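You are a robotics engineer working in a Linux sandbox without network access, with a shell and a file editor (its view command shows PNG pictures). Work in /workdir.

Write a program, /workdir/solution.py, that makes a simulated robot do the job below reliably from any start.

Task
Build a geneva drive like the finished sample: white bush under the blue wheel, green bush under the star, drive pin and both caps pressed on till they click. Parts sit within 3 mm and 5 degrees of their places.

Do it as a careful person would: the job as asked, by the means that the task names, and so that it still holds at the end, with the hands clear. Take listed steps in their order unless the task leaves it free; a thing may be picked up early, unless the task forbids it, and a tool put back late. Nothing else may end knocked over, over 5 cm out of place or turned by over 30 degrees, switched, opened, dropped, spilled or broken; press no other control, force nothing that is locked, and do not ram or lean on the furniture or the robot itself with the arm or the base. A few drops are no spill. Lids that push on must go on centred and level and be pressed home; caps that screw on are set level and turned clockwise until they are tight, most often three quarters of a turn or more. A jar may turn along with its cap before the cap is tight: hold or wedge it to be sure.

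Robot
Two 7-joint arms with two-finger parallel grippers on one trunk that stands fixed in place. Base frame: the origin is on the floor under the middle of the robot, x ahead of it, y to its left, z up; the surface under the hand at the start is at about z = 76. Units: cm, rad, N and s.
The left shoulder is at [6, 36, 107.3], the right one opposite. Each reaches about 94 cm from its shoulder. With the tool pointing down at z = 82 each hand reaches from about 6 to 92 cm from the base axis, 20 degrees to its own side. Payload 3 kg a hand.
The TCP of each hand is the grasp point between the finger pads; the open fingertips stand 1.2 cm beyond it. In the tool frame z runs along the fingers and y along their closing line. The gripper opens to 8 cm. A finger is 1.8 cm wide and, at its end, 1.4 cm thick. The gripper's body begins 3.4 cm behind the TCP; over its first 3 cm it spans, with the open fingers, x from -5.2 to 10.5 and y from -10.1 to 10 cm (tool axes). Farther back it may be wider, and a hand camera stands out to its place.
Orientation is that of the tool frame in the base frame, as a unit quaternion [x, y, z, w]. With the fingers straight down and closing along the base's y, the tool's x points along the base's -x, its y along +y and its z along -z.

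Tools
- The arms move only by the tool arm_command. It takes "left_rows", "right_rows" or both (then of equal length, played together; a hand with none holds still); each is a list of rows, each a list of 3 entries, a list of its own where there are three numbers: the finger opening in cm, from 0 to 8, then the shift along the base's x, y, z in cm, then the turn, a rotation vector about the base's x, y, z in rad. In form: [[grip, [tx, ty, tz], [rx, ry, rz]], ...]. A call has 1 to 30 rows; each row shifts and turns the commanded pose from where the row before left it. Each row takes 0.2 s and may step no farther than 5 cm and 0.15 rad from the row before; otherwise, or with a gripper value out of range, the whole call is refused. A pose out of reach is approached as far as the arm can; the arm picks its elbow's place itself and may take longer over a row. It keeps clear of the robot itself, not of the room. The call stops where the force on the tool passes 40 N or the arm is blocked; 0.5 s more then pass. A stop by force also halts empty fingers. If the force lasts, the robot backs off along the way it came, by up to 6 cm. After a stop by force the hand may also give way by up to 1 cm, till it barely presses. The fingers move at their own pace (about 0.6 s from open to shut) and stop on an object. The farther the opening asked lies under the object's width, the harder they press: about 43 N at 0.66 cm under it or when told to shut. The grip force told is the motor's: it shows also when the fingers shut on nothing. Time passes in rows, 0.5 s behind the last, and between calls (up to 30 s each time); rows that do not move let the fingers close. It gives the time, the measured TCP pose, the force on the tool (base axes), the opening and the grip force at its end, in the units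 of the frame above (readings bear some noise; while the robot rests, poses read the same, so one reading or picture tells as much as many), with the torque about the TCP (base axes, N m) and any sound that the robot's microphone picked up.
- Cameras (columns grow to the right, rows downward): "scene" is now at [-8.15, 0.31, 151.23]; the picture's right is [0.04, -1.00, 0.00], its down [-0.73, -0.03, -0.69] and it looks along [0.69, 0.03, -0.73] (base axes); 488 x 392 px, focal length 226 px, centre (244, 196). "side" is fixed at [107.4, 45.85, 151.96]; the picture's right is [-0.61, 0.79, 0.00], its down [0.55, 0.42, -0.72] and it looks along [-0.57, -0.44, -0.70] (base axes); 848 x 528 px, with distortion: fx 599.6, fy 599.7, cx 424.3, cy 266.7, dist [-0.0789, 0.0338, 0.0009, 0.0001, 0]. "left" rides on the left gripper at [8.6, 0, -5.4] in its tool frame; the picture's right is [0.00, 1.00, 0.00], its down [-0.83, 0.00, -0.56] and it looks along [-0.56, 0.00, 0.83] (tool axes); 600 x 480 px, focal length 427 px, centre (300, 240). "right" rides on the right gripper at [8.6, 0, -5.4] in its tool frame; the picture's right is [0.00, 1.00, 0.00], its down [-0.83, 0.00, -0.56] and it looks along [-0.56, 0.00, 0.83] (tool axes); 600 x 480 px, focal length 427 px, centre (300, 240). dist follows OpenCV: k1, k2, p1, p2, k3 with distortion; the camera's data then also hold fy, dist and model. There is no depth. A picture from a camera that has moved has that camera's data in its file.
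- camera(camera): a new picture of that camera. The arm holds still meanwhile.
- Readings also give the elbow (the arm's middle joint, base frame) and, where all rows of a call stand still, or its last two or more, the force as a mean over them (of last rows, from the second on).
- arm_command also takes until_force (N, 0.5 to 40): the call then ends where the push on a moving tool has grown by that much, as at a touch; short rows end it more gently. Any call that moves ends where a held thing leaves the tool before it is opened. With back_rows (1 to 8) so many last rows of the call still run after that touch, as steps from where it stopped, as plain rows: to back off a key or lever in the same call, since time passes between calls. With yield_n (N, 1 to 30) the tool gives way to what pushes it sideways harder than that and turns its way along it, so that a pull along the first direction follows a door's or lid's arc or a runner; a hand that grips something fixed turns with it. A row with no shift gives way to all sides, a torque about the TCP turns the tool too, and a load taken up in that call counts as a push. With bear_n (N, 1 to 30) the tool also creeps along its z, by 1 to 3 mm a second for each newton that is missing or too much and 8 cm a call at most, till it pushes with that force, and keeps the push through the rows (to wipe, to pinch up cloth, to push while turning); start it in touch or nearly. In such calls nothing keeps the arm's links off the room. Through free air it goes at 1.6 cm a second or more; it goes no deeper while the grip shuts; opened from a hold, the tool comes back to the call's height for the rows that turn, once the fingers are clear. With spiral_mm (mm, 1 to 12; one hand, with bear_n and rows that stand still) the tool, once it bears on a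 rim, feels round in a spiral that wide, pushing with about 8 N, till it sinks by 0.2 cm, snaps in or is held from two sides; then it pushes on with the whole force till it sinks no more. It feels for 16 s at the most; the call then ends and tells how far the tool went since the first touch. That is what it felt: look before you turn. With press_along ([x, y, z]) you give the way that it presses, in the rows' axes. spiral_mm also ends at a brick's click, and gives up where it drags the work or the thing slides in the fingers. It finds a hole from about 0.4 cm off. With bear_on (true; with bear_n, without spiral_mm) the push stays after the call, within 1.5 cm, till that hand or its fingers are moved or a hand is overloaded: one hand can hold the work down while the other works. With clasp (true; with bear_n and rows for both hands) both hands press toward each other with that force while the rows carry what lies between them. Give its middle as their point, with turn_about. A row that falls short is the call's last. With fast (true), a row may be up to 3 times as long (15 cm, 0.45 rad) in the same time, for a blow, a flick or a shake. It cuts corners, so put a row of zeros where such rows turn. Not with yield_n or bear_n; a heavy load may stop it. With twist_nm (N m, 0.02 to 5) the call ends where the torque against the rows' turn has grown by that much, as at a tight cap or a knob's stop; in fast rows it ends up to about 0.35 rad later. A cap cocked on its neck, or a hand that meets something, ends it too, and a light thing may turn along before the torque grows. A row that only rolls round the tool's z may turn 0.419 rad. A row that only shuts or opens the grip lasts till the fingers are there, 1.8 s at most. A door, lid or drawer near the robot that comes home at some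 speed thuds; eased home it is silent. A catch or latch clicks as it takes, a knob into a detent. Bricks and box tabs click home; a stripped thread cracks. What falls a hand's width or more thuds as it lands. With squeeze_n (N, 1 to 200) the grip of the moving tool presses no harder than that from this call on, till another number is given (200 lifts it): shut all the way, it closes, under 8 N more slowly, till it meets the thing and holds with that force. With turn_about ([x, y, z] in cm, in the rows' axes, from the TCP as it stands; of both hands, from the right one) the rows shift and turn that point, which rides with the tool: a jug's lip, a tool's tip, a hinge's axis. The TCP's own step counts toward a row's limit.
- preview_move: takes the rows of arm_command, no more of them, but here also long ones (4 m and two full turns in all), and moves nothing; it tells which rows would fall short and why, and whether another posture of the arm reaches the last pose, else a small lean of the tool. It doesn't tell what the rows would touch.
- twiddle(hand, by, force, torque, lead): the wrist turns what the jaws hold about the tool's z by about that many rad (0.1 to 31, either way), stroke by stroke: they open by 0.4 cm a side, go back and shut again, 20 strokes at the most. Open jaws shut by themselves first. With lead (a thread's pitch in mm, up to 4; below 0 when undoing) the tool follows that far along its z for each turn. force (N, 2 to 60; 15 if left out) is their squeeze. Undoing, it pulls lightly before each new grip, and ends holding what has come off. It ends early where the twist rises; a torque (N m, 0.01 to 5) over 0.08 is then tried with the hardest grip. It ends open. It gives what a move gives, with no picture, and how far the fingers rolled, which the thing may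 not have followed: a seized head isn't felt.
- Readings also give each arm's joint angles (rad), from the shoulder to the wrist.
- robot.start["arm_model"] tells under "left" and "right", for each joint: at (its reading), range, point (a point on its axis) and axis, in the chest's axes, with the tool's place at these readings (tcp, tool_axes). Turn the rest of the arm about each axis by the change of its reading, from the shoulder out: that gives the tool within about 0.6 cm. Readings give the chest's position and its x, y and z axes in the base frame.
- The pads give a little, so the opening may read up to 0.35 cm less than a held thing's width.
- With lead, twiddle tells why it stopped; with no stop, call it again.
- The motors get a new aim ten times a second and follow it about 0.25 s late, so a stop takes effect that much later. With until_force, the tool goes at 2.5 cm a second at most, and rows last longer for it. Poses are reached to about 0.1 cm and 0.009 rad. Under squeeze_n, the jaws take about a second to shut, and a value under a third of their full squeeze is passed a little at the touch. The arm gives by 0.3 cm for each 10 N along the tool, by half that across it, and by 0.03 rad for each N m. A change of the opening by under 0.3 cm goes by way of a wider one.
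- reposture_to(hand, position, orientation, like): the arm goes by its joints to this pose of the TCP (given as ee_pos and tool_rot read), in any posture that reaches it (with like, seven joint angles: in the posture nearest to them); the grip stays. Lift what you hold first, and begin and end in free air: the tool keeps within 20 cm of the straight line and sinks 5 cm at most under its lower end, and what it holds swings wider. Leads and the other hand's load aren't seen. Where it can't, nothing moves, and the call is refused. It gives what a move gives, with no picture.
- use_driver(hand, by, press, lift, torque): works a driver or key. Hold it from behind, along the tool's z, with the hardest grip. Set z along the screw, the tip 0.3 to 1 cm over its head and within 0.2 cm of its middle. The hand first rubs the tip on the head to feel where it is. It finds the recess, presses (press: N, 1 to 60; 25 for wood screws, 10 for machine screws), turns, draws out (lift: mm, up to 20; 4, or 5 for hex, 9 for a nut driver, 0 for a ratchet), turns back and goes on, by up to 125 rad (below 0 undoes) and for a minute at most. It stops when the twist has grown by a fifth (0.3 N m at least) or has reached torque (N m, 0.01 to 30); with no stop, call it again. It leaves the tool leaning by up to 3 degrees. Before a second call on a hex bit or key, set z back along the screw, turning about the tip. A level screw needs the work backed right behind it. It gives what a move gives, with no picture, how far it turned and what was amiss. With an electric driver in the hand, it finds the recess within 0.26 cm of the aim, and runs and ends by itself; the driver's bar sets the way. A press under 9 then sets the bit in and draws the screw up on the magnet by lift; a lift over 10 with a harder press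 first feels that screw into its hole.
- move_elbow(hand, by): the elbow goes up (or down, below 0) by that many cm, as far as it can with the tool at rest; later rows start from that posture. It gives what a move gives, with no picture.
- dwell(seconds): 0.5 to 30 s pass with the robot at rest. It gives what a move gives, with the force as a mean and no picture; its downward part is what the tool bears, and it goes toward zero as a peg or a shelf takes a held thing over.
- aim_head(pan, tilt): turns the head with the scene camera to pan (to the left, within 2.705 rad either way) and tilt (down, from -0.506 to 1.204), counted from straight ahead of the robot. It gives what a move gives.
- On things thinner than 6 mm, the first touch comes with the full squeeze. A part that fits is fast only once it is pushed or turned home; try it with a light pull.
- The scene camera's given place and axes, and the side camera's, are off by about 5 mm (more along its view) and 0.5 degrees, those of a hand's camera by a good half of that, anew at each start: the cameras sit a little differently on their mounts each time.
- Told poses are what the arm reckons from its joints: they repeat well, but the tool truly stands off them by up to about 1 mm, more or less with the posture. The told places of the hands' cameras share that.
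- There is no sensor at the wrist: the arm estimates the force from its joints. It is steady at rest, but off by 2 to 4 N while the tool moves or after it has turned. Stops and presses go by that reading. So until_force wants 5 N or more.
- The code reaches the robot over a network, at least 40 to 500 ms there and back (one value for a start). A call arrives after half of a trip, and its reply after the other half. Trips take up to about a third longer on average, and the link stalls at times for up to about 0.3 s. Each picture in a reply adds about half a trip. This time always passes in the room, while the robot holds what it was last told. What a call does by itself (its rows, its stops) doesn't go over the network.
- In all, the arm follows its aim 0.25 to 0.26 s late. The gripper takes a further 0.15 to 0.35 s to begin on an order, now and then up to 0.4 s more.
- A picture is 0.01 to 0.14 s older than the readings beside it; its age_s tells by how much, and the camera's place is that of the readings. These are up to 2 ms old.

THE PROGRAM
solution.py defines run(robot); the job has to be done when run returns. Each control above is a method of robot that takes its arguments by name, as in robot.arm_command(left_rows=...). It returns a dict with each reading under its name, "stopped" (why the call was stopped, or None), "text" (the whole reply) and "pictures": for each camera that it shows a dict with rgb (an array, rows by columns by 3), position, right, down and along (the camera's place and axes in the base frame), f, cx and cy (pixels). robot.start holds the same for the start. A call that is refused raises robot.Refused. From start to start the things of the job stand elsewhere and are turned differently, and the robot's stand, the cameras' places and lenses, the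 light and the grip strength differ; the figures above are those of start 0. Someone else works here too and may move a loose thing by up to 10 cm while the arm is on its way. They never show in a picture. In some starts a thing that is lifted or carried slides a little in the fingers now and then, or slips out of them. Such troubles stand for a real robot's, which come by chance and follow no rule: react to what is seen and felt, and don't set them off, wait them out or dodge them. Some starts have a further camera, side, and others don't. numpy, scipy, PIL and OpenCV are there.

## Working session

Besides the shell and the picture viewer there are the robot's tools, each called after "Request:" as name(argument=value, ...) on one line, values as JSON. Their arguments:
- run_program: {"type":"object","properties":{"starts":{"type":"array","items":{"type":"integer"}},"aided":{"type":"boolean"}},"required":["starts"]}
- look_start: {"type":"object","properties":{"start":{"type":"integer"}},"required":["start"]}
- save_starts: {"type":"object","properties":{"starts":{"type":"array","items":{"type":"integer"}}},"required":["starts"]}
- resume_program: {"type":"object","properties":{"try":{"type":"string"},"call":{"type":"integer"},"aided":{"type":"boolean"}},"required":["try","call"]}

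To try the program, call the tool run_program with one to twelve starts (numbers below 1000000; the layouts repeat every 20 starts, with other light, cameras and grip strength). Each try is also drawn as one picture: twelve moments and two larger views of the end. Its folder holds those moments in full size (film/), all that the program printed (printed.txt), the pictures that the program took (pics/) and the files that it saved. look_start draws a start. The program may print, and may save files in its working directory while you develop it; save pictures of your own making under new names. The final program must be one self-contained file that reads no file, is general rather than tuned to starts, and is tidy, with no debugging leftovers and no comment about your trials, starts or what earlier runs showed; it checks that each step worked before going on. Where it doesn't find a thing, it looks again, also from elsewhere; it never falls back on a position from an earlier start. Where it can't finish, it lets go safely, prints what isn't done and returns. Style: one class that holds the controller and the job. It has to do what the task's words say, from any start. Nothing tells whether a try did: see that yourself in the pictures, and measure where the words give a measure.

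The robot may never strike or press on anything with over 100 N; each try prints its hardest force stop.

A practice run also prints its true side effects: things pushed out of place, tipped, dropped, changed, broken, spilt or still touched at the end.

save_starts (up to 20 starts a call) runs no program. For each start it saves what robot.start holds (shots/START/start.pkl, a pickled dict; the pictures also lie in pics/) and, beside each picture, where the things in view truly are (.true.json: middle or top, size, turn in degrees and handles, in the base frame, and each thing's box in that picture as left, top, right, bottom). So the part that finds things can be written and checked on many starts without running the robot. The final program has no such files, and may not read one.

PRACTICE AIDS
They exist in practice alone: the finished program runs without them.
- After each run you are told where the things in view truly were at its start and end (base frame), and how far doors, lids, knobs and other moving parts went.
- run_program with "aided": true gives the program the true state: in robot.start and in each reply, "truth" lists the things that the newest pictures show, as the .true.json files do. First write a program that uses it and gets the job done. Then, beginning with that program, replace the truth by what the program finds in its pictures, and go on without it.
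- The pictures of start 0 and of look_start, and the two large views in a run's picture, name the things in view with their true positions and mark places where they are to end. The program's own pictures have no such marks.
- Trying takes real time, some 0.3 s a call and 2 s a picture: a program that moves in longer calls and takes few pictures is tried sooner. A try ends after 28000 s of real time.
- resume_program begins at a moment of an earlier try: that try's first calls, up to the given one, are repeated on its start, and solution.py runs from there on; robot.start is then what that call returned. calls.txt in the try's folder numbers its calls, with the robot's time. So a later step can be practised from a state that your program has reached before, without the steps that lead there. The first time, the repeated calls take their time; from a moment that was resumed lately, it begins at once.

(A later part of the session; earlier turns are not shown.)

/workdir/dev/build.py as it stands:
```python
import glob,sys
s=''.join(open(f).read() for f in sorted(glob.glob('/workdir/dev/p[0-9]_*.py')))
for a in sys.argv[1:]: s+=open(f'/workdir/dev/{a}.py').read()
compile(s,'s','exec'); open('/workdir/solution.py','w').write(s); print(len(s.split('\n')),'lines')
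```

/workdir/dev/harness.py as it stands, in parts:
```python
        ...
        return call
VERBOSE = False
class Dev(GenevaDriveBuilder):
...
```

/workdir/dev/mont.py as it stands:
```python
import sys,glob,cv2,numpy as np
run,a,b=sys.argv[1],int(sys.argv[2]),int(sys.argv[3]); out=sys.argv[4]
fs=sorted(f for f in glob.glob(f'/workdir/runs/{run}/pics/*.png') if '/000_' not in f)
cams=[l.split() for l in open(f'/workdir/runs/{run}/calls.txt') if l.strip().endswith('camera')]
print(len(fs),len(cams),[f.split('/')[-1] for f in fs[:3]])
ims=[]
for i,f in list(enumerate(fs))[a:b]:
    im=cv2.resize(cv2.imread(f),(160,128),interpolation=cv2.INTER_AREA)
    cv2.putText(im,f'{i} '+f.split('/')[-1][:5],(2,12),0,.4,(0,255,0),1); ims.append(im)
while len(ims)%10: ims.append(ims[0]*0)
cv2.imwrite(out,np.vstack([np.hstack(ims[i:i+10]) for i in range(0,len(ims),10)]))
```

View /workdir/dev/m.png

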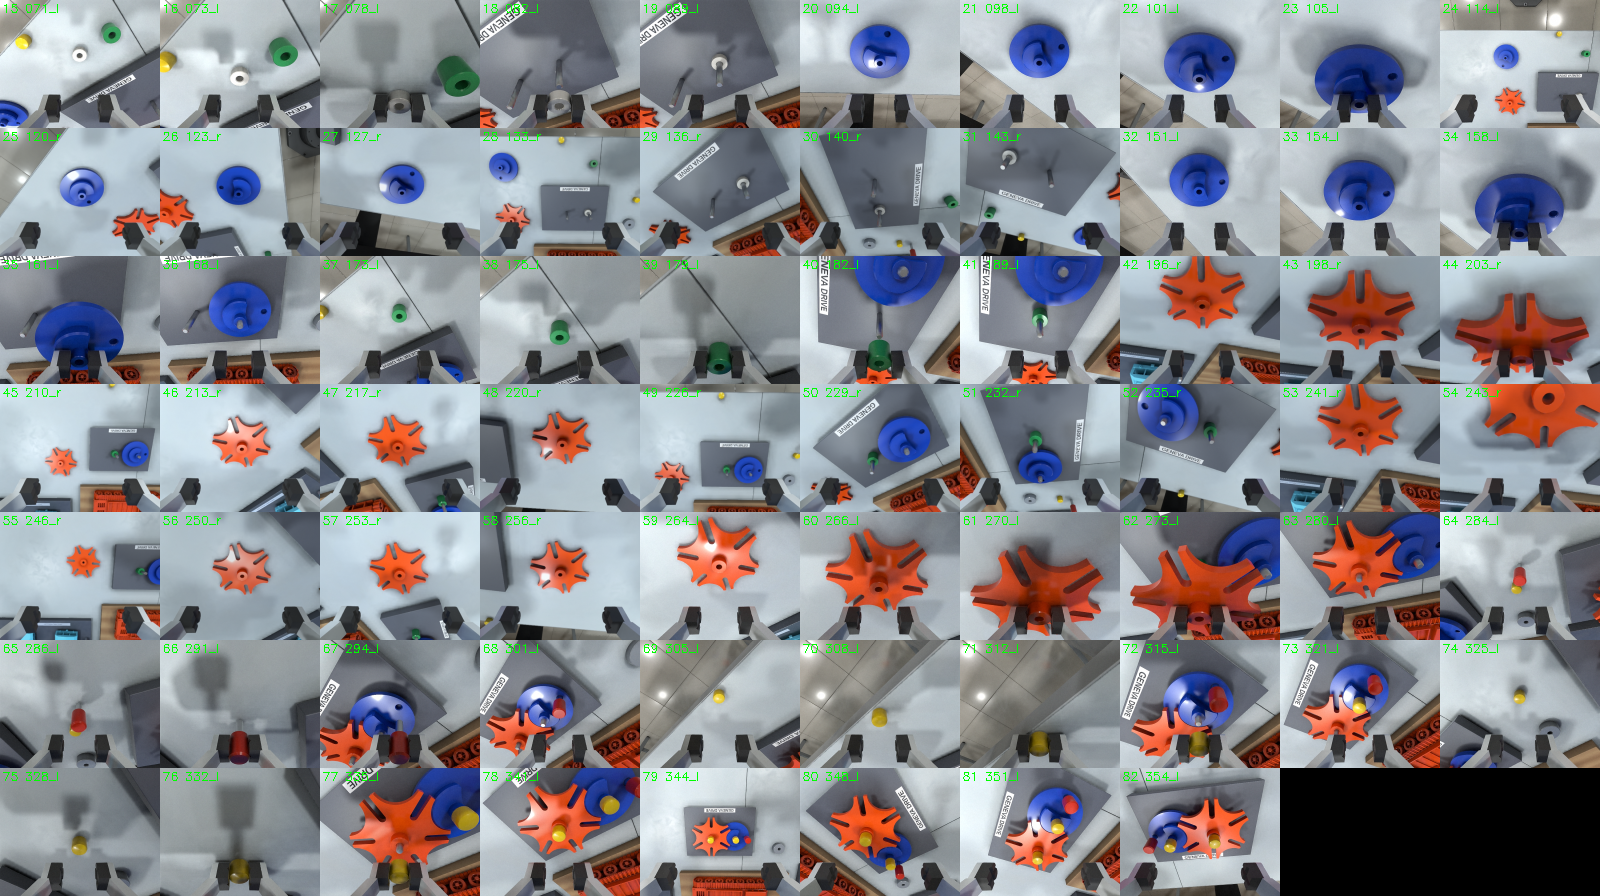

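```bash
cd /workdir/dev; python mont.py 021_start302 19 79 m.png
```

```text
82 82 ['006_right.png', '009_right.png', '013_right.png']
```

View /workdir/dev/m.png

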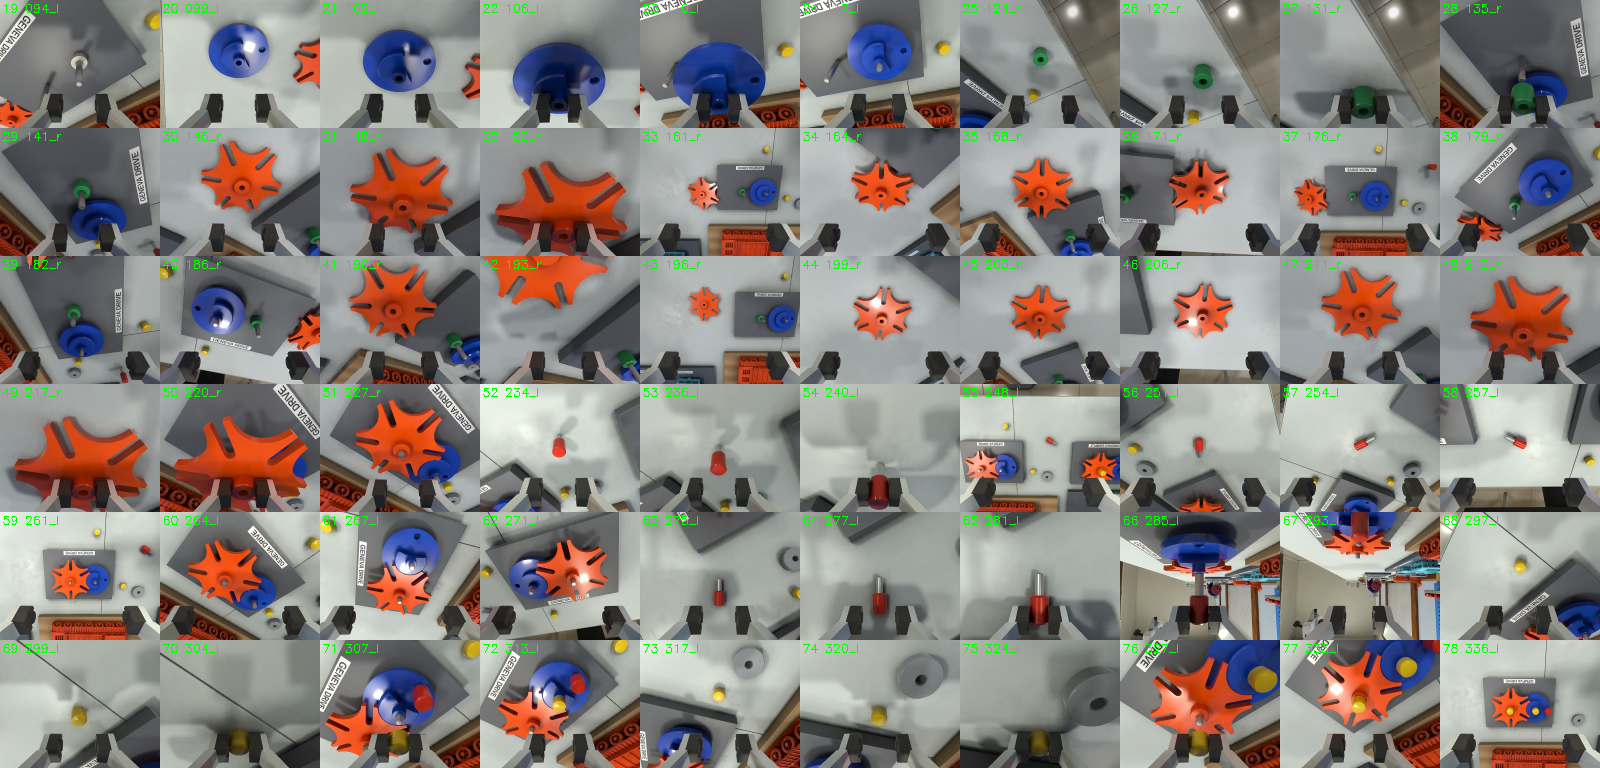

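Request:
run_program(starts=[310,311,312,313,314,315,316,317,318,319])

```text
start 310: the program ran to its end; ended at 321 s after 208 calls; force stops 0; side effects: none; picture: runs/022_start310/film.png
truly, at the start (base frame, cm): short bush middle [50.8, 22.0, 76.5], turned 164.0 degrees; long bush middle [49.2, 0.4, 77.0], turned -131.0 degrees; drive wheel middle [50.7, -12.2, 77.5], turned -70.0 degrees; star wheel middle [70.0, -13.4, 77.0], turned 112.0 degrees; drive pin middle [60.4, 23.0, 78.2], turned -16.0 degrees; shaft cap middle [65.4, 24.6, 76.7], turned 18.0 degrees; shaft cap middle [64.7, 30.8, 76.7], turned -3.0 degrees; finished geneva sample middle [65.5, 47.0, 79.8], turned -90.0 degrees; pin rest middle [71.0, 27.0, 76.7], turned -90.0 degrees; geneva drive board middle [65.0, 7.0, 79.5], turned -90.0 degrees
truly, at the end (base frame, cm): short bush middle [65.9, 11.5, 78.6], turned 156.0 degrees; long bush middle [65.9, 4.5, 79.1], turned -122.0 degrees; drive wheel middle [65.9, 11.5, 80.5], turned 89.0 degrees; star wheel middle [65.9, 4.5, 81.0], turned 150.0 degrees; drive pin middle [66.0, 14.9, 81.4], turned -36.0 degrees; shaft cap middle [65.9, 11.5, 82.9], turned -12.0 degrees; shaft cap middle [65.9, 4.5, 82.9], turned 8.0 degrees; finished geneva sample middle [65.5, 47.0, 79.8], turned -90.0 degrees; pin rest middle [71.0, 27.0, 76.7], turned -90.0 degrees

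start 311: the program ran to its end; ended at 366 s after 211 calls; force stops 0; side effects: none; picture: runs/022_start311/film.png
truly, at the start (base frame, cm): short bush middle [64.2, 8.9, 76.5], turned 137.0 degrees; long bush middle [51.3, 2.7, 77.0], turned 150.0 degrees; drive wheel middle [48.5, -19.7, 77.5], turned -104.0 degrees; star wheel middle [64.2, -28.2, 77.0], turned -164.0 degrees; drive pin middle [49.5, -10.2, 78.2], turned 150.0 degrees; shaft cap middle [53.6, -10.0, 76.7], turned -176.0 degrees; shaft cap middle [49.4, 8.5, 76.7], turned 93.0 degrees; pin rest middle [71.0, 12.0, 76.7], turned -90.0 degrees; finished geneva sample middle [65.5, 32.0, 79.8], turned -90.0 degrees; geneva drive board middle [65.0, -8.0, 79.5], turned -90.0 degrees; model carrier middle [87.1, -4.8, 80.5], turned -91.0 degrees
truly, at the end (base frame, cm): short bush middle [65.9, -3.5, 78.6], turned 127.0 degrees; long bush middle [65.9, -10.5, 79.1], turned 160.0 degrees; drive wheel middle [65.9, -3.5, 80.5], turned 91.0 degrees; star wheel middle [65.9, -10.5, 81.0], turned -150.0 degrees; drive pin middle [65.8, 0.0, 81.4], turned 161.0 degrees; shaft cap middle [65.9, -3.5, 82.9], turned -156.0 degrees; shaft cap middle [65.9, -10.5, 82.9], turned 73.0 degrees; finished geneva sample middle [65.5, 32.0, 79.8], turned -90.0 degrees

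start 312: the program ran to its end; ended at 352 s after 211 calls; force stops 0; side effects: none; picture: runs/022_start312/film.png
truly, at the start (base frame, cm): short bush middle [51.0, 10.3, 76.5], turned -34.0 degrees; long bush middle [36.5, 14.7, 77.0], turned 51.0 degrees; drive wheel middle [44.0, -30.8, 77.5], turned -25.0 degrees; star wheel middle [60.4, -29.0, 77.0], turned -96.0 degrees; drive pin middle [38.4, 8.1, 78.2], turned 19.0 degrees; shaft cap middle [41.7, -3.6, 76.7], turned -66.0 degrees; shaft cap middle [45.4, 13.2, 76.7], turned -109.0 degrees; pin rest middle [61.0, 12.0, 76.7], turned -90.0 degrees; finished geneva sample middle [55.5, 32.0, 79.8], turned -90.0 degrees; geneva drive board middle [55.0, -8.0, 79.5], turned -90.0 degrees; model carrier middle [77.1, -4.8, 80.5], turned -91.0 degrees; model railcar middle [92.2, -36.8, 80.2], turned -93.0 degrees
truly, at the end (base frame, cm): short bush middle [55.9, -3.5, 78.6], turned -46.0 degrees; long bush middle [55.9, -10.5, 79.1], turned 41.0 degrees; drive wheel middle [55.9, -3.5, 80.5], turned 90.0 degrees; star wheel middle [55.8, -10.5, 81.0], turned -90.0 degrees; drive pin middle [55.9, 0.0, 81.4], turned 8.0 degrees; shaft cap middle [55.9, -3.5, 82.9], turned -56.0 degrees; shaft cap middle [55.8, -10.5, 82.9], turned -129.0 degrees; finished geneva sample middle [55.5, 32.0, 79.8], turned -90.0 degrees; brake lever middle [76.0, 23.6, 90.0], turned to 0.0 degrees (shut 0.0, open -35.0)
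truly, parts that move: brake lever turns from 0 (shut) to -35 (open) degrees: 0 at the start, 0 to 0 on the way, 0 at the end

start 313: the program ran to its end; ended at 353 s after 216 calls; force stops 0; side effects: none; picture: runs/022_start313/film.png
truly, at the start (base frame, cm): short bush middle [62.4, -17.7, 76.5], turned -55.0 degrees; long bush middle [67.4, 18.4, 77.0], turned 157.0 degrees; drive wheel middle [59.7, -26.0, 77.5], turned -171.0 degrees; star wheel middle [74.9, -24.9, 77.0], turned 154.0 degrees; drive pin middle [59.7, 12.6, 78.2], turned 27.0 degrees; shaft cap middle [53.5, 9.7, 76.7], turned -173.0 degrees; shaft cap middle [58.7, -1.5, 76.7], turned 83.0 degrees; pin rest middle [76.0, 17.0, 76.7], turned -90.0 degrees; geneva drive board middle [70.0, -3.0, 79.5], turned -90.0 degrees; finished geneva sample middle [70.5, 37.0, 79.8], turned -90.0 degrees; brake lever middle [91.0, 28.6, 90.0], turned to 0.0 degrees (shut 0.0, open -35.0); model carrier middle [92.1, 0.2, 80.5], turned -91.0 degrees
truly, at the end (base frame, cm): short bush middle [70.9, 1.5, 78.6], turned -56.0 degrees; long bush middle [70.9, -5.4, 79.1], turned 127.0 degrees; drive wheel middle [70.9, 1.5, 80.5], turned 92.0 degrees; star wheel middle [70.9, -5.4, 81.0], turned 150.0 degrees; drive pin middle [70.8, 5.0, 81.4], turned 7.0 degrees; shaft cap middle [70.9, -5.5, 82.9], turned 167.0 degrees; shaft cap middle [70.9, 1.5, 82.9], turned 112.0 degrees; finished geneva sample middle [70.5, 37.0, 79.8], turned -90.0 degrees
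truly, parts that move: brake lever turns from 0 (shut) to -35 (open) degrees: 0 at the start, 0 to 0 on the way, 0 at the end

start 314: the program ran to its end; ended at 341 s after 224 calls; force stops 1, the hardest at 40 N; side effects: none; picture: runs/022_start314/film.png
truly, at the start (base frame, cm): short bush middle [44.4, 14.5, 76.5], turned 11.0 degrees; long bush middle [60.1, 23.5, 77.0], turned -57.0 degrees; drive wheel middle [40.6, 0.7, 77.5], turned -13.0 degrees; star wheel middle [66.1, -18.5, 77.0], turned -95.0 degrees; drive pin middle [51.8, 23.5, 78.2], turned 142.0 degrees; shaft cap middle [52.5, 16.2, 76.7], turned -5.0 degrees; shaft cap middle [46.9, 21.6, 76.7], turned 53.0 degrees; geneva drive board middle [60.0, 2.0, 79.5], turned -90.0 degrees; finished geneva sample middle [60.5, 42.0, 79.8], turned -90.0 degrees; pin rest middle [66.0, 22.0, 76.7], turned -90.0 degrees; model carrier middle [82.1, 5.2, 80.5], turned -91.0 degrees; brake lever middle [81.0, 33.6, 90.0], turned to 0.0 degrees (shut 0.0, open -35.0)
truly, at the end (base frame, cm): short bush middle [61.1, 6.4, 78.6], turned 1.0 degrees; long bush middle [61.0, -0.5, 79.1], turned -87.0 degrees; drive wheel middle [61.1, 6.5, 80.5], turned 91.0 degrees; star wheel middle [61.0, -0.5, 81.0], turned -91.0 degrees; drive pin middle [61.1, 9.9, 81.4], turned 133.0 degrees; shaft cap middle [61.1, 6.5, 82.9], turned -36.0 degrees; shaft cap middle [61.0, -0.5, 82.9], turned 31.0 degrees; finished geneva sample middle [60.5, 42.0, 79.8], turned -90.0 degrees; brake lever middle [81.0, 33.6, 90.0], turned to 0.0 degrees (shut 0.0, open -35.0); pin rest middle [66.0, 22.0, 76.7], turned -90.0 degrees
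truly, parts that move: brake lever turns from 0 (shut) to -35 (open) degrees: 0 at the start, 0 to 0 on the way, 0 at the end

start 315: the program ran to its end; ended at 456 s after 229 calls; force stops 1, the hardest at 40 N; side effects: none; picture: runs/022_start315/film.png
truly, at the start (base frame, cm): short bush middle [48.4, -0.7, 76.5], turned 170.0 degrees; long bush middle [49.1, 25.3, 77.0], turned -77.0 degrees; drive wheel middle [50.8, -22.3, 77.5], turned 6.0 degrees; star wheel middle [67.0, -25.3, 77.0], turned -70.0 degrees; drive pin middle [53.5, -9.6, 78.2], turned 124.0 degrees; shaft cap middle [53.8, 15.6, 76.7], turned -34.0 degrees; shaft cap middle [64.5, 14.5, 76.7], turned 34.0 degrees; brake lever middle [86.0, 28.6, 90.0], turned to 0.0 degrees (shut 0.0, open -35.0); pin rest middle [71.0, 17.0, 76.7], turned -90.0 degrees; finished geneva sample middle [65.5, 37.0, 79.8], turned -90.0 degrees; geneva drive board middle [65.0, -3.0, 79.5], turned -90.0 degrees; hand wheel middle [99.8, 39.5, 96.7], turned to -0.0 degrees (shut 0.0, open 360.0); model carrier middle [87.1, 0.2, 80.5], turned -91.0 degrees
truly, at the end (base frame, cm): short bush middle [65.8, 1.4, 78.6], turned 180.0 degrees; long bush middle [65.9, -5.5, 79.1], turned -76.0 degrees; drive wheel middle [65.8, 1.4, 80.5], turned 90.0 degrees; star wheel middle [65.9, -5.5, 81.0], turned -30.0 degrees; drive pin middle [65.8, 4.9, 81.4], turned 135.0 degrees; shaft cap middle [65.8, -5.6, 82.9], turned -43.0 degrees; shaft cap middle [65.8, 1.4, 82.9], turned 14.0 degrees; finished geneva sample middle [65.5, 37.0, 79.8], turned -90.0 degrees
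truly, parts that move: brake lever turns from 0 (shut) to -35 (open) degrees: 0 at the start, 0 to 0 on the way, 0 at the end; hand wheel turns from 0 (shut) to 360 (open) degrees: -0 at the start, -0 to -0 on the way, -0 at the end

start 316: the program ran to its end; ended at 378 s after 221 calls; force stops 0; side effects: none; picture: runs/022_start316/film.png
truly, at the start (base frame, cm): short bush middle [49.9, 3.3, 76.5], turned 168.0 degrees; long bush middle [49.7, -10.1, 77.0], turned 32.0 degrees; drive wheel middle [53.9, -24.7, 77.5], turned -69.0 degrees; star wheel middle [69.1, -25.5, 77.0], turned 105.0 degrees; drive pin middle [48.0, -4.5, 78.2], turned -84.0 degrees; shaft cap middle [72.6, 10.9, 76.7], turned -110.0 degrees; shaft cap middle [58.8, 14.7, 76.7], turned -127.0 degrees; brake lever middle [86.0, 28.6, 90.0], turned to 0.0 degrees (shut 0.0, open -35.0); finished geneva sample middle [65.5, 37.0, 79.8], turned -90.0 degrees; pin rest middle [71.0, 17.0, 76.7], turned -90.0 degrees; geneva drive board middle [65.0, -3.0, 79.5], turned -90.0 degrees
truly, at the end (base frame, cm): short bush middle [65.9, 1.4, 78.6], turned 168.0 degrees; long bush middle [65.9, -5.6, 79.1], turned 22.0 degrees; drive wheel middle [65.9, 1.5, 80.5], turned 90.0 degrees; star wheel middle [65.9, -5.5, 81.0], turned 150.0 degrees; drive pin middle [65.8, 4.9, 81.4], turned -83.0 degrees; shaft cap middle [65.9, 1.5, 82.9], turned -30.0 degrees; shaft cap middle [65.9, -5.5, 82.9], turned -147.0 degrees; finished geneva sample middle [65.5, 37.0, 79.8], turned -90.0 degrees
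truly, parts that move: brake lever turns from 0 (shut) to -35 (open) degrees: 0 at the start, 0 to 0 on the way, 0 at the end

start 317: the program ran to its end; ended at 362 s after 223 calls; force stops 0; side effects: none; picture: runs/022_start317/film.png
truly, at the start (base frame, cm): short bush middle [61.2, -6.3, 76.5], turned -35.0 degrees; long bush middle [57.1, 4.3, 77.0], turned -147.0 degrees; drive wheel middle [55.9, -19.5, 77.5], turned -123.0 degrees; star wheel middle [71.2, -20.9, 77.0], turned 178.0 degrees; drive pin middle [83.0, 16.4, 78.2], turned -72.0 degrees; shaft cap middle [60.9, -2.0, 76.7], turned -95.0 degrees; shaft cap middle [61.9, 22.1, 76.7], turned -152.0 degrees; finished geneva sample middle [75.5, 42.0, 79.8], turned -90.0 degrees; pin rest middle [81.0, 22.0, 76.7], turned -90.0 degrees; geneva drive board middle [75.0, 2.0, 79.5], turned -90.0 degrees
truly, at the end (base frame, cm): short bush middle [75.8, 6.3, 78.6], turned -26.0 degrees; long bush middle [75.7, -0.6, 79.1], turned -128.0 degrees; drive wheel middle [75.8, 6.3, 80.5], turned 91.0 degrees; star wheel middle [75.7, -0.6, 81.0], turned -150.0 degrees; drive pin middle [75.7, 9.8, 81.4], turned -111.0 degrees; shaft cap middle [75.8, 6.3, 82.9], turned -106.0 degrees; shaft cap middle [75.7, -0.7, 82.9], turned -162.0 degrees; finished geneva sample middle [75.5, 42.0, 79.8], turned -90.0 degrees

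start 318: the program ran to its end; ended at 339 s after 209 calls; force stops 0; side effects: none; picture: runs/022_start318/film.png
truly, at the start (base frame, cm): short bush middle [64.2, 30.5, 76.5], turned 115.0 degrees; long bush middle [52.0, -1.2, 77.0], turned 61.0 degrees; drive wheel middle [45.7, -12.0, 77.5], turned 141.0 degrees; star wheel middle [64.6, -13.8, 77.0], turned -177.0 degrees; drive pin middle [49.3, 16.6, 78.2], turned -95.0 degrees; shaft cap middle [60.7, 25.6, 76.7], turned -21.0 degrees; shaft cap middle [47.9, 22.9, 76.7], turned -65.0 degrees; finished geneva sample middle [65.5, 47.0, 79.8], turned -90.0 degrees; pin rest middle [71.0, 27.0, 76.7], turned -90.0 degrees; geneva drive board middle [65.0, 7.0, 79.5], turned -90.0 degrees
truly, at the end (base frame, cm): short bush middle [65.8, 11.5, 78.6], turned 124.0 degrees; long bush middle [65.8, 4.5, 79.1], turned 81.0 degrees; drive wheel middle [65.8, 11.5, 80.5], turned 89.0 degrees; star wheel middle [65.8, 4.5, 81.0], turned -150.0 degrees; drive pin middle [65.9, 14.9, 81.4], turned -105.0 degrees; shaft cap middle [65.8, 11.5, 82.9], turned -52.0 degrees; shaft cap middle [65.8, 4.5, 82.9], turned -86.0 degrees; finished geneva sample middle [65.5, 47.0, 79.8], turned -90.0 degrees; pin rest middle [71.0, 27.0, 76.7], turned -90.0 degrees

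start 319: the program ran to its end; ended at 361 s after 225 calls; force stops 0; side effects: none; picture: runs/022_start319/film.png
truly, at the start (base frame, cm): short bush middle [38.3, 14.3, 76.5], turned 36.0 degrees; long bush middle [36.3, 7.3, 77.0], turned -48.0 degrees; drive wheel middle [38.5, -3.9, 77.5], turned -67.0 degrees; star wheel middle [60.8, -15.7, 77.0], turned -83.0 degrees; drive pin middle [45.6, 32.4, 78.2], turned -78.0 degrees; shaft cap middle [42.2, 19.5, 76.7], turned -166.0 degrees; shaft cap middle [48.8, 23.8, 76.7], turned 92.0 degrees; finished geneva sample middle [55.5, 47.0, 79.8], turned -90.0 degrees; geneva drive board middle [55.0, 7.0, 79.5], turned -90.0 degrees; pin rest middle [61.0, 27.0, 76.7], turned -90.0 degrees; model carrier middle [77.1, 10.2, 80.5], turned -91.0 degrees
truly, at the end (base frame, cm): short bush middle [55.9, 11.5, 78.6], turned 8.0 degrees; long bush middle [55.9, 4.5, 79.1], turned -48.0 degrees; drive wheel middle [55.9, 11.5, 80.5], turned 88.0 degrees; star wheel middle [55.9, 4.6, 81.0], turned -90.0 degrees; drive pin middle [56.0, 15.0, 81.4], turned -117.0 degrees; shaft cap middle [55.9, 11.5, 82.9], turned -176.0 degrees; shaft cap middle [55.9, 4.5, 82.9], turned 72.0 degrees; finished geneva sample middle [55.5, 47.0, 79.8], turned -90.0 degrees; brake lever middle [76.0, 38.6, 90.0], turned to 0.0 degrees (shut 0.0, open -35.0); pin rest middle [61.0, 27.0, 76.7], turned -90.0 degrees
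truly, parts that move: brake lever turns from 0 (shut) to -35 (open) degrees: 0 at the start, 0 to 0 on the way, 0 at the end
```

```bash
cd /workdir/dev; cat ../runs/022_start31*/printed.txt | head -5; cat > seq.py <<'E'
import sys
for run in sys.argv[1:]:
    L=[l.split() for l in open(f'/workdir/runs/{run}/calls.txt') if l[0].isdigit()]
    print(run,''.join({'arm_command':'a','camera':'C%s '%l[0],'preview_move':'p','move_elbow':'e','reposture_to':'R'}[l[3]]+('!' if len(l)>4 else '') for l in L[50:]))
E
python seq.py 022_start314 022_start315; python mont.py 022_start314 15 55 m1.png >/dev/null; python mont.py 022_start315 15 55 m2.png > /dev/null; python -c "
import cv2,numpy as np
cv2.imwrite('m.png',np.vstack([cv2.imread('m1.png'),cv2.imread('m2.png')]))"
```

```text
022_start314 aaC53 pappaaC60 aC62 aaaC66 paC69 aaaaaC75 pappaC81 aC83 aaaC87 paC90 aaaaaC96 ppaC100 aC102 aaaC106 paC109 aaaaaC115 pappaC121 aC123 aaaC127 paC130 aaaaaC136 ppaC140 aC142 aaaC146 paC149 aaaaaaaC157 ppaC161 aC163 aaaC167 paC170 aaaaaC176 paC179 paC182 paC185 paC188 eppaC193 aC195 aaaC199 paC202 aaaaaaaC210 paC213 paC216 paC219 paC222 pa
022_start315 aaC53 ppaC57 aC59 aaaC63 paC66 aaaaaC72 ppaC76 aC78 aaaC82 paC85 aaaaaC91 pappaaC98 aC100 aaaC104 paC107 aaaaaC113 ppaC117 aC119 aaaaapaC127 paC130 paC133 paC136 ppaC140 aC142 aaaC146 paC149 aaaaaC155 ppaC159 aC161 aaaC165 paC168 aaaaaaC175 pappaC181 aC183 aaaC187 paC190 aaaaaC196 ppaC200 aC202 aaaC206 paC209 aaaaaC215 paC218 paC221 paC224 paC227 pa
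```

View /workdir/dev/m.png

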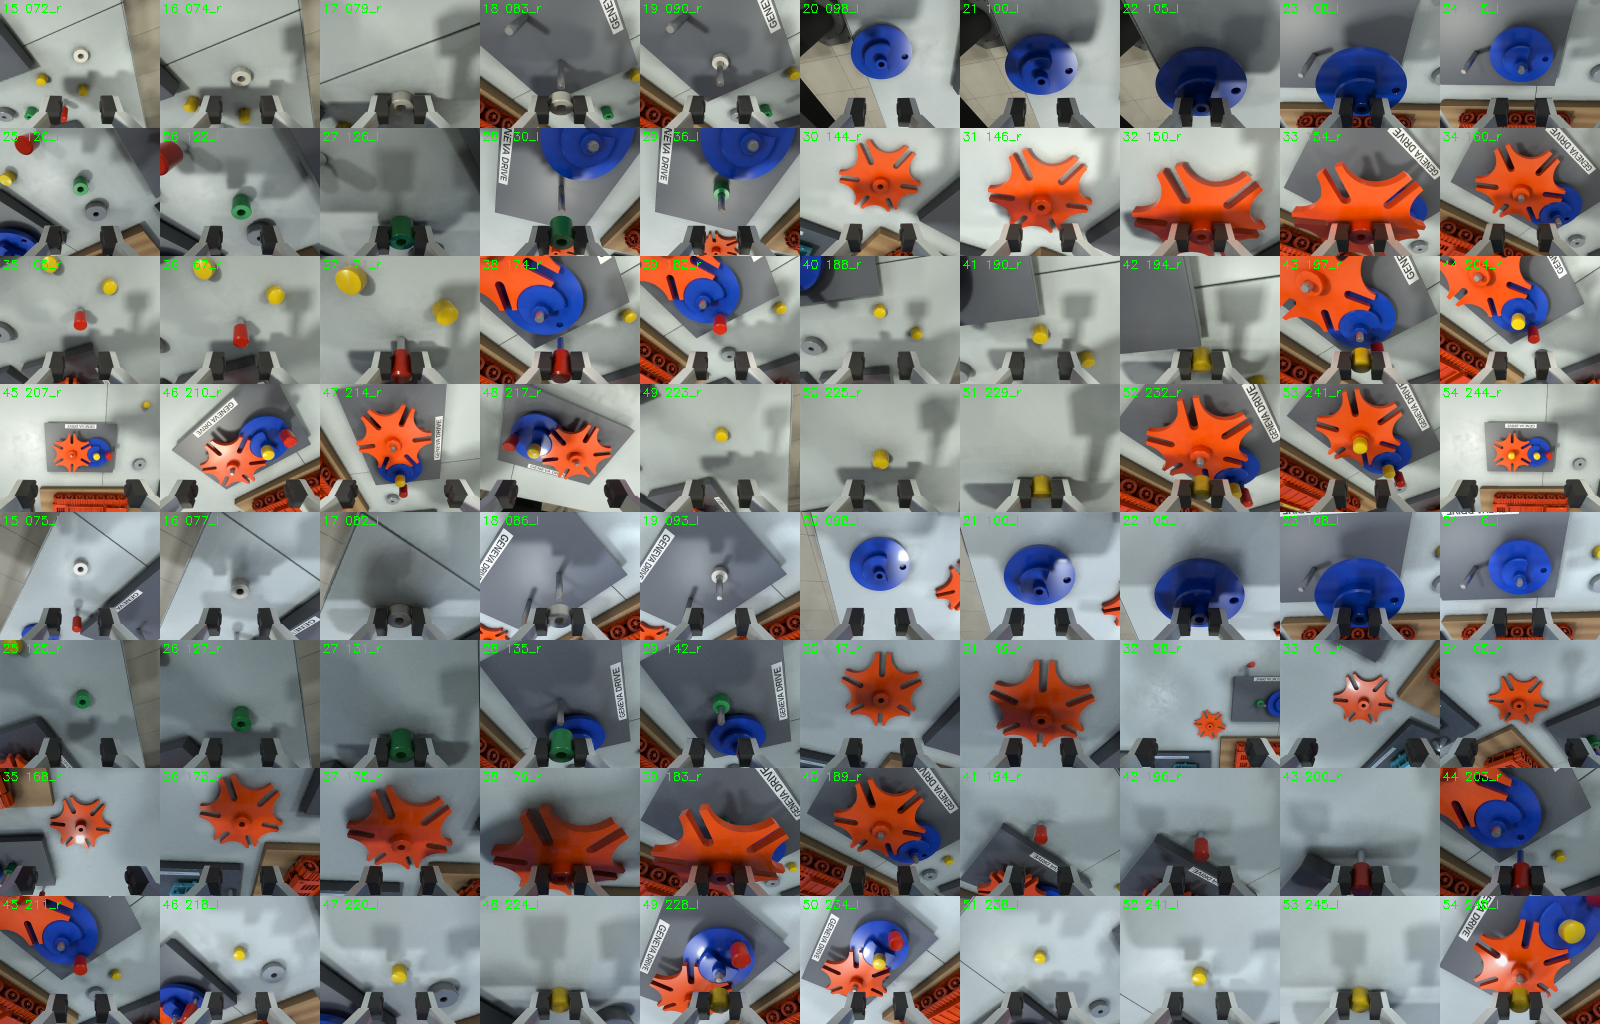

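```bash
cd /workdir/dev; cp ../solution.py final_v1.py; sed -i 's/^VERBOSE = False/VERBOSE = True/' harness.py; python build.py harness
```

```text
1507 lines
```

Request:
run_program(starts=[314,315], aided=true)

```text
start 314: the program ran to its end; ended at 447 s after 278 calls; force stops 0; side effects: none; picture: runs/023_start314/film.png
truly, at the start (base frame, cm): short bush middle [44.4, 14.5, 76.5], turned 11.0 degrees; long bush middle [60.1, 23.5, 77.0], turned -57.0 degrees; drive wheel middle [40.6, 0.7, 77.5], turned -13.0 degrees; star wheel middle [66.1, -18.5, 77.0], turned -95.0 degrees; drive pin middle [51.8, 23.5, 78.2], turned 142.0 degrees; shaft cap middle [52.5, 16.2, 76.7], turned -5.0 degrees; shaft cap middle [46.9, 21.6, 76.7], turned 53.0 degrees; geneva drive board middle [60.0, 2.0, 79.5], turned -90.0 degrees; finished geneva sample middle [60.5, 42.0, 79.8], turned -90.0 degrees; pin rest middle [66.0, 22.0, 76.7], turned -90.0 degrees; model carrier middle [82.1, 5.2, 80.5], turned -91.0 degrees; brake lever middle [81.0, 33.6, 90.0], turned to 0.0 degrees (shut 0.0, open -35.0)
truly, at the end (base frame, cm): short bush middle [60.9, 6.5, 78.6], turned 0.0 degrees; long bush middle [60.8, -0.5, 79.1], turned -87.0 degrees; drive wheel middle [60.9, 6.5, 80.5], turned 89.0 degrees; star wheel middle [60.8, -0.5, 81.0], turned -91.0 degrees; drive pin middle [60.9, 10.0, 81.4], turned -55.0 degrees; shaft cap middle [60.9, 6.5, 82.9], turned -18.0 degrees; shaft cap middle [60.8, -0.5, 82.9], turned 39.0 degrees; finished geneva sample middle [60.5, 42.0, 79.8], turned -90.0 degrees; brake lever middle [81.0, 33.6, 90.0], turned to 0.0 degrees (shut 0.0, open -35.0); pin rest middle [66.0, 22.0, 76.7],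 turned -90.0 degrees
truly, parts that move: brake lever turns from 0 (shut) to -35 (open) degrees: 0 at the start, 0 to 0 on the way, 0 at the end; hand wheel turns from 0 (shut) to 360 (open) degrees: -0 at the start, -0 to -0 on the way, -0 at the end

start 315: the program ran to its end; ended at 433 s after 215 calls; force stops 0; side effects: none; picture: runs/023_start315/film.png
truly, at the start (base frame, cm): short bush middle [48.4, -0.7, 76.5], turned 170.0 degrees; long bush middle [49.1, 25.3, 77.0], turned -77.0 degrees; drive wheel middle [50.8, -22.3, 77.5], turned 6.0 degrees; star wheel middle [67.0, -25.3, 77.0], turned -70.0 degrees; drive pin middle [53.5, -9.6, 78.2], turned 124.0 degrees; shaft cap middle [53.8, 15.6, 76.7], turned -34.0 degrees; shaft cap middle [64.5, 14.5, 76.7], turned 34.0 degrees; brake lever middle [86.0, 28.6, 90.0], turned to 0.0 degrees (shut 0.0, open -35.0); pin rest middle [71.0, 17.0, 76.7], turned -90.0 degrees; finished geneva sample middle [65.5, 37.0, 79.8], turned -90.0 degrees; geneva drive board middle [65.0, -3.0, 79.5], turned -90.0 degrees; hand wheel middle [99.8, 39.5, 96.7], turned to -0.0 degrees (shut 0.0, open 360.0); model carrier middle [87.1, 0.2, 80.5], turned -91.0 degrees
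truly, at the end (base frame, cm): short bush middle [65.9, 1.5, 78.6], turned 160.0 degrees; long bush middle [65.9, -5.5, 79.1], turned -90.0 degrees; drive wheel middle [65.8, 1.5, 80.5], turned 89.0 degrees; star wheel middle [65.9, -5.5, 81.0], turned -30.0 degrees; drive pin middle [65.9, 5.0, 81.4], turned 144.0 degrees; shaft cap middle [65.9, -5.5, 82.9], turned -54.0 degrees; shaft cap middle [65.8, 1.5, 82.9], turned 14.0 degrees; finished geneva sample middle [65.5, 37.0, 79.8], turned -90.0 degrees
truly, parts that move: brake lever turns from 0 (shut) to -35 (open) degrees: 0 at the start, 0 to 0 on the way, 0 at the end; hand wheel turns from 0 (shut) to 360 (open) degrees: -0 at the start, -0 to -0 on the way, -0 at the end
```

```bash
cd /workdir; cat > solution.py <<'E'
def run(robot):
    r = robot.start
    print(r['t'], r.get('stopped'), r.get('heard'), *[(r[h+'_ee_pos'], r[h+'_ft_force'], r[h+'_gripper_width']) for h in ('right',)])
E
sed -n '119,126p' runs/022_start315/calls.txt; sed -n '149,157p;170,176p;202,210p' runs/022_start314/calls.txt | tr '\n' ';'
```

```text
119 234.8 s camera
120 236.7 s arm_command
121 238.8 s arm_command
122 240.8 s arm_command
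123 242.9 s arm_command
124 245.3 s arm_command
125 245.8 s preview_move
126 250.5 s arm_command
149 222.4 s camera;150 225.0 s arm_command;151 225.8 s arm_command;152 228.4 s arm_command;153 229.2 s arm_command;154 229.9 s arm_command;155 231.3 s arm_command;156 233.2 s arm_command;157 233.3 s camera;170 247.6 s camera;171 248.8 s arm_command;172 249.5 s arm_command;173 252.1 s arm_command;174 253.6 s arm_command;175 255.6 s arm_command;176 255.6 s camera;202 296.4 s camera;203 297.6 s arm_command;204 298.3 s arm_command;205 300.2 s arm_command;206 301.9 s arm_command;207 303.5 s arm_command;208 305.1 s arm_command;209 307.0 s arm_command;210 307.1 s camera;
```

Request:
resume_program(try="022_start315", call=121)

```text
start 315: the program ran to its end; ended at 239 s after 0 calls; force stops 0; side effects: none; picture: runs/024_start315/film.png
truly, at the start (base frame, cm): short bush middle [48.4, -0.7, 76.5], turned 170.0 degrees; long bush middle [49.1, 25.3, 77.0], turned -77.0 degrees; drive wheel middle [50.8, -22.3, 77.5], turned 6.0 degrees; star wheel middle [67.0, -25.3, 77.0], turned -70.0 degrees; drive pin middle [53.5, -9.6, 78.2], turned 124.0 degrees; shaft cap middle [53.8, 15.6, 76.7], turned -34.0 degrees; shaft cap middle [64.5, 14.5, 76.7], turned 34.0 degrees; brake lever middle [86.0, 28.6, 90.0], turned to 0.0 degrees (shut 0.0, open -35.0); pin rest middle [71.0, 17.0, 76.7], turned -90.0 degrees; finished geneva sample middle [65.5, 37.0, 79.8], turned -90.0 degrees; geneva drive board middle [65.0, -3.0, 79.5], turned -90.0 degrees; hand wheel middle [99.8, 39.5, 96.7], turned to -0.0 degrees (shut 0.0, open 360.0); model carrier middle [87.1, 0.2, 80.5], turned -91.0 degrees
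truly, at the end (base frame, cm): short bush middle [65.8, 1.5, 78.6], turned -180.0 degrees; long bush middle [65.8, -5.5, 79.1], turned -77.0 degrees; drive wheel middle [65.8, 1.5, 80.5], turned 90.0 degrees; star wheel middle [75.1, -21.9, 77.0], turned -70.0 degrees; drive pin middle [53.5, -9.6, 78.2], turned 124.0 degrees; shaft cap middle [53.8, 15.6, 76.7], turned -34.0 degrees; shaft cap middle [64.5, 14.5, 76.7], turned 34.0 degrees; geneva drive board middle [65.0, -3.0, 79.5], turned -90.0 degrees; model carrier middle [87.1, 0.2, 80.5], turned -91.0 degrees; finished geneva sample middle [65.5, 37.0, 79.8], turned -90.0 degrees; model railcar middle [102.3, -31.8, 80.2], turned -93.0 degrees; printed hatch middle [100.8, -6.5, 78.4], turned -90.0 degrees; rail car board middle [101.6, -44.8, 78.3], turned -90.0 degrees; misprinted bracket middle [98.5, -1.0, 78.4], turned -90.0 degrees; hardboard base middle [97.5, 2.0, 76.9], turned -90.0 degrees; pin rest middle [71.0, 17.0, 76.7], turned -90.0 degrees
truly, parts that move: brake lever turns from 0 (shut) to -35 (open) degrees: 0 at the start, 0 to 0 on the way, 0 at the end; hand wheel turns from 0 (shut) to 360 (open) degrees: -0 at the start, -0 to -0 on the way, -0 at the end
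238.8 None None ([66.96, -25.31, 78.17], [-0.5, -0.5, 0.3], 3.43)
```

Request:
resume_program(try="022_start315", call=122)

```text
start 315: the program ran to its end; ended at 241 s after 0 calls; force stops 0; side effects: none; picture: runs/025_start315/film.png
truly, at the start (base frame, cm): short bush middle [48.4, -0.7, 76.5], turned 170.0 degrees; long bush middle [49.1, 25.3, 77.0], turned -77.0 degrees; drive wheel middle [50.8, -22.3, 77.5], turned 6.0 degrees; star wheel middle [67.0, -25.3, 77.0], turned -70.0 degrees; drive pin middle [53.5, -9.6, 78.2], turned 124.0 degrees; shaft cap middle [53.8, 15.6, 76.7], turned -34.0 degrees; shaft cap middle [64.5, 14.5, 76.7], turned 34.0 degrees; brake lever middle [86.0, 28.6, 90.0], turned to 0.0 degrees (shut 0.0, open -35.0); pin rest middle [71.0, 17.0, 76.7], turned -90.0 degrees; finished geneva sample middle [65.5, 37.0, 79.8], turned -90.0 degrees; geneva drive board middle [65.0, -3.0, 79.5], turned -90.0 degrees; hand wheel middle [99.8, 39.5, 96.7], turned to -0.0 degrees (shut 0.0, open 360.0); model carrier middle [87.1, 0.2, 80.5], turned -91.0 degrees
truly, at the end (base frame, cm): long bush middle [65.8, -5.5, 79.1], turned -77.0 degrees; drive wheel middle [65.8, 1.5, 80.5], turned 90.0 degrees; star wheel middle [75.1, -21.9, 77.0], turned -70.0 degrees; drive pin middle [53.5, -9.6, 78.2], turned 124.0 degrees; shaft cap middle [53.8, 15.6, 76.7], turned -34.0 degrees; shaft cap middle [64.5, 14.5, 76.7], turned 34.0 degrees; geneva drive board middle [65.0, -3.0, 79.5], turned -90.0 degrees; model carrier middle [87.1, 0.2, 80.5], turned -91.0 degrees; finished geneva sample middle [65.5, 37.0, 79.8], turned -90.0 degrees; model railcar middle [102.3, -31.8, 80.2], turned -93.0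 degrees; printed hatch middle [100.8, -6.5, 78.4], turned -90.0 degrees; rail car board middle [101.6, -44.8, 78.3], turned -90.0 degrees; misprinted bracket middle [98.5, -1.0, 78.4], turned -90.0 degrees; hardboard base middle [97.5, 2.0, 76.9], turned -90.0 degrees; pin rest middle [71.0, 17.0, 76.7], turned -90.0 degrees
truly, parts that move: brake lever turns from 0 (shut) to -35 (open) degrees: 0 at the start, 0 to 0 on the way, 0 at the end; hand wheel turns from 0 (shut) to 360 (open) degrees: -0 at the start, -0 to -0 on the way, -0 at the end
240.8 None None ([66.96, -25.29, 78.13], [-0.7, -0.4, 0.1], 0.0)
```

Request:
resume_program(try="022_start314", call=173)

```text
start 314: the program ran to its end; ended at 252 s after 0 calls; force stops 0; side effects: geneva cap is still touched; picture: runs/026_start314/film.png
truly, at the start (base frame, cm): short bush middle [44.4, 14.5, 76.5], turned 11.0 degrees; long bush middle [60.1, 23.5, 77.0], turned -57.0 degrees; drive wheel middle [40.6, 0.7, 77.5], turned -13.0 degrees; star wheel middle [66.1, -18.5, 77.0], turned -95.0 degrees; drive pin middle [51.8, 23.5, 78.2], turned 142.0 degrees; shaft cap middle [52.5, 16.2, 76.7], turned -5.0 degrees; shaft cap middle [46.9, 21.6, 76.7], turned 53.0 degrees; geneva drive board middle [60.0, 2.0, 79.5], turned -90.0 degrees; finished geneva sample middle [60.5, 42.0, 79.8], turned -90.0 degrees; pin rest middle [66.0, 22.0, 76.7], turned -90.0 degrees; model carrier middle [82.1, 5.2, 80.5], turned -91.0 degrees; brake lever middle [81.0, 33.6, 90.0], turned to 0.0 degrees (shut 0.0, open -35.0)
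truly, at the end (base frame, cm): short bush middle [60.9, 6.5, 78.6], turned 1.0 degrees; long bush middle [60.9, -0.5, 79.1], turned -87.0 degrees; drive wheel middle [60.9, 6.5, 80.5], turned 91.0 degrees; star wheel middle [60.9, -0.5, 81.0], turned -90.0 degrees; drive pin middle [60.8, 10.0, 81.4], turned 133.0 degrees; shaft cap middle [60.9, 6.5, 82.9], turned -35.0 degrees; shaft cap middle [46.9, 21.6, 76.7], turned 53.0 degrees; geneva drive board middle [60.1, 2.0, 79.5], turned -90.0 degrees; pin rest middle [66.0, 22.0, 76.7], turned -90.0 degrees; model carrier middle [82.1, 5.2, 80.5], turned -91.0 degrees; finished geneva sample middle [60.5, 42.0, 79.8], turned -90.0 degrees; hardboard base middle [92.5, 7.0, 76.9], turned -90.0 degrees; misprinted bracket middle [93.5, 3.9, 78.4], turned -90.0 degrees; brake lever middle [81.0, 33.6, 90.0], turned to 0.0 degrees (shut 0.0, open -35.0); printed link middle [95.5, 12.5, 78.5], turned -55.0 degrees
truly, parts that move: brake lever turns from 0 (shut) to -35 (open) degrees: 0 at the start, 0 to 0 on the way, 0 at the end
252.1 stopped in row 10 (right hand): the force on the tool changed by as much as was asked; the commanded pose now lies on the row's line, as far along as the tool got snap ([60.82, 6.43, 83.66], [-0.1, -1.4, -0.6], 1.68)
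```

Request:
resume_program(try="022_start314", call=207)

```text
start 314: the program ran to its end; ended at 304 s after 0 calls; force stops 0; side effects: geneva cap is still touched; picture: runs/027_start314/film.png
truly, at the start (base frame, cm): short bush middle [44.4, 14.5, 76.5], turned 11.0 degrees; long bush middle [60.1, 23.5, 77.0], turned -57.0 degrees; drive wheel middle [40.6, 0.7, 77.5], turned -13.0 degrees; star wheel middle [66.1, -18.5, 77.0], turned -95.0 degrees; drive pin middle [51.8, 23.5, 78.2], turned 142.0 degrees; shaft cap middle [52.5, 16.2, 76.7], turned -5.0 degrees; shaft cap middle [46.9, 21.6, 76.7], turned 53.0 degrees; geneva drive board middle [60.0, 2.0, 79.5], turned -90.0 degrees; finished geneva sample middle [60.5, 42.0, 79.8], turned -90.0 degrees; pin rest middle [66.0, 22.0, 76.7], turned -90.0 degrees; model carrier middle [82.1, 5.2, 80.5], turned -91.0 degrees; brake lever middle [81.0, 33.6, 90.0], turned to 0.0 degrees (shut 0.0, open -35.0)
truly, at the end (base frame, cm): drive wheel middle [61.1, 6.5, 80.5], turned 91.0 degrees; star wheel middle [61.1, -0.5, 81.0], turned -91.0 degrees; drive pin middle [61.1, 9.9, 81.4], turned 133.0 degrees; shaft cap middle [61.2, 6.5, 82.9], turned -35.0 degrees; shaft cap middle [61.1, -0.5, 82.9], turned 32.0 degrees; geneva drive board middle [60.3, 2.0, 79.5], turned -91.0 degrees; model carrier middle [82.1, 5.2, 80.5], turned -91.0 degrees; pin rest middle [66.0, 22.0, 76.7], turned -90.0 degrees; finished geneva sample middle [60.5, 42.0, 79.8], turned -90.0 degrees; misprinted bracket middle [93.5, 3.9, 78.4], turned -90.0 degrees; hardboard base middle [92.5, 7.0, 76.9], turned -90.0 degrees; printed link middle [95.5, 12.5, 78.5], turned -55.0 degrees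; brake lever middle [81.0, 33.6, 90.0], turned to 0.0 degrees (shut 0.0, open -35.0)
truly, parts that move: brake lever turns from 0 (shut) to -35 (open) degrees: 0 at the start, 0 to 0 on the way, 0 at the end
303.9 stopped in row 5 (right hand): the force on the tool changed by as much as was asked; the commanded pose now lies on the row's line, as far along as the tool got None ([61.02, -0.62, 83.65], [-3.8, -1.4, 1.9], 1.67)
```

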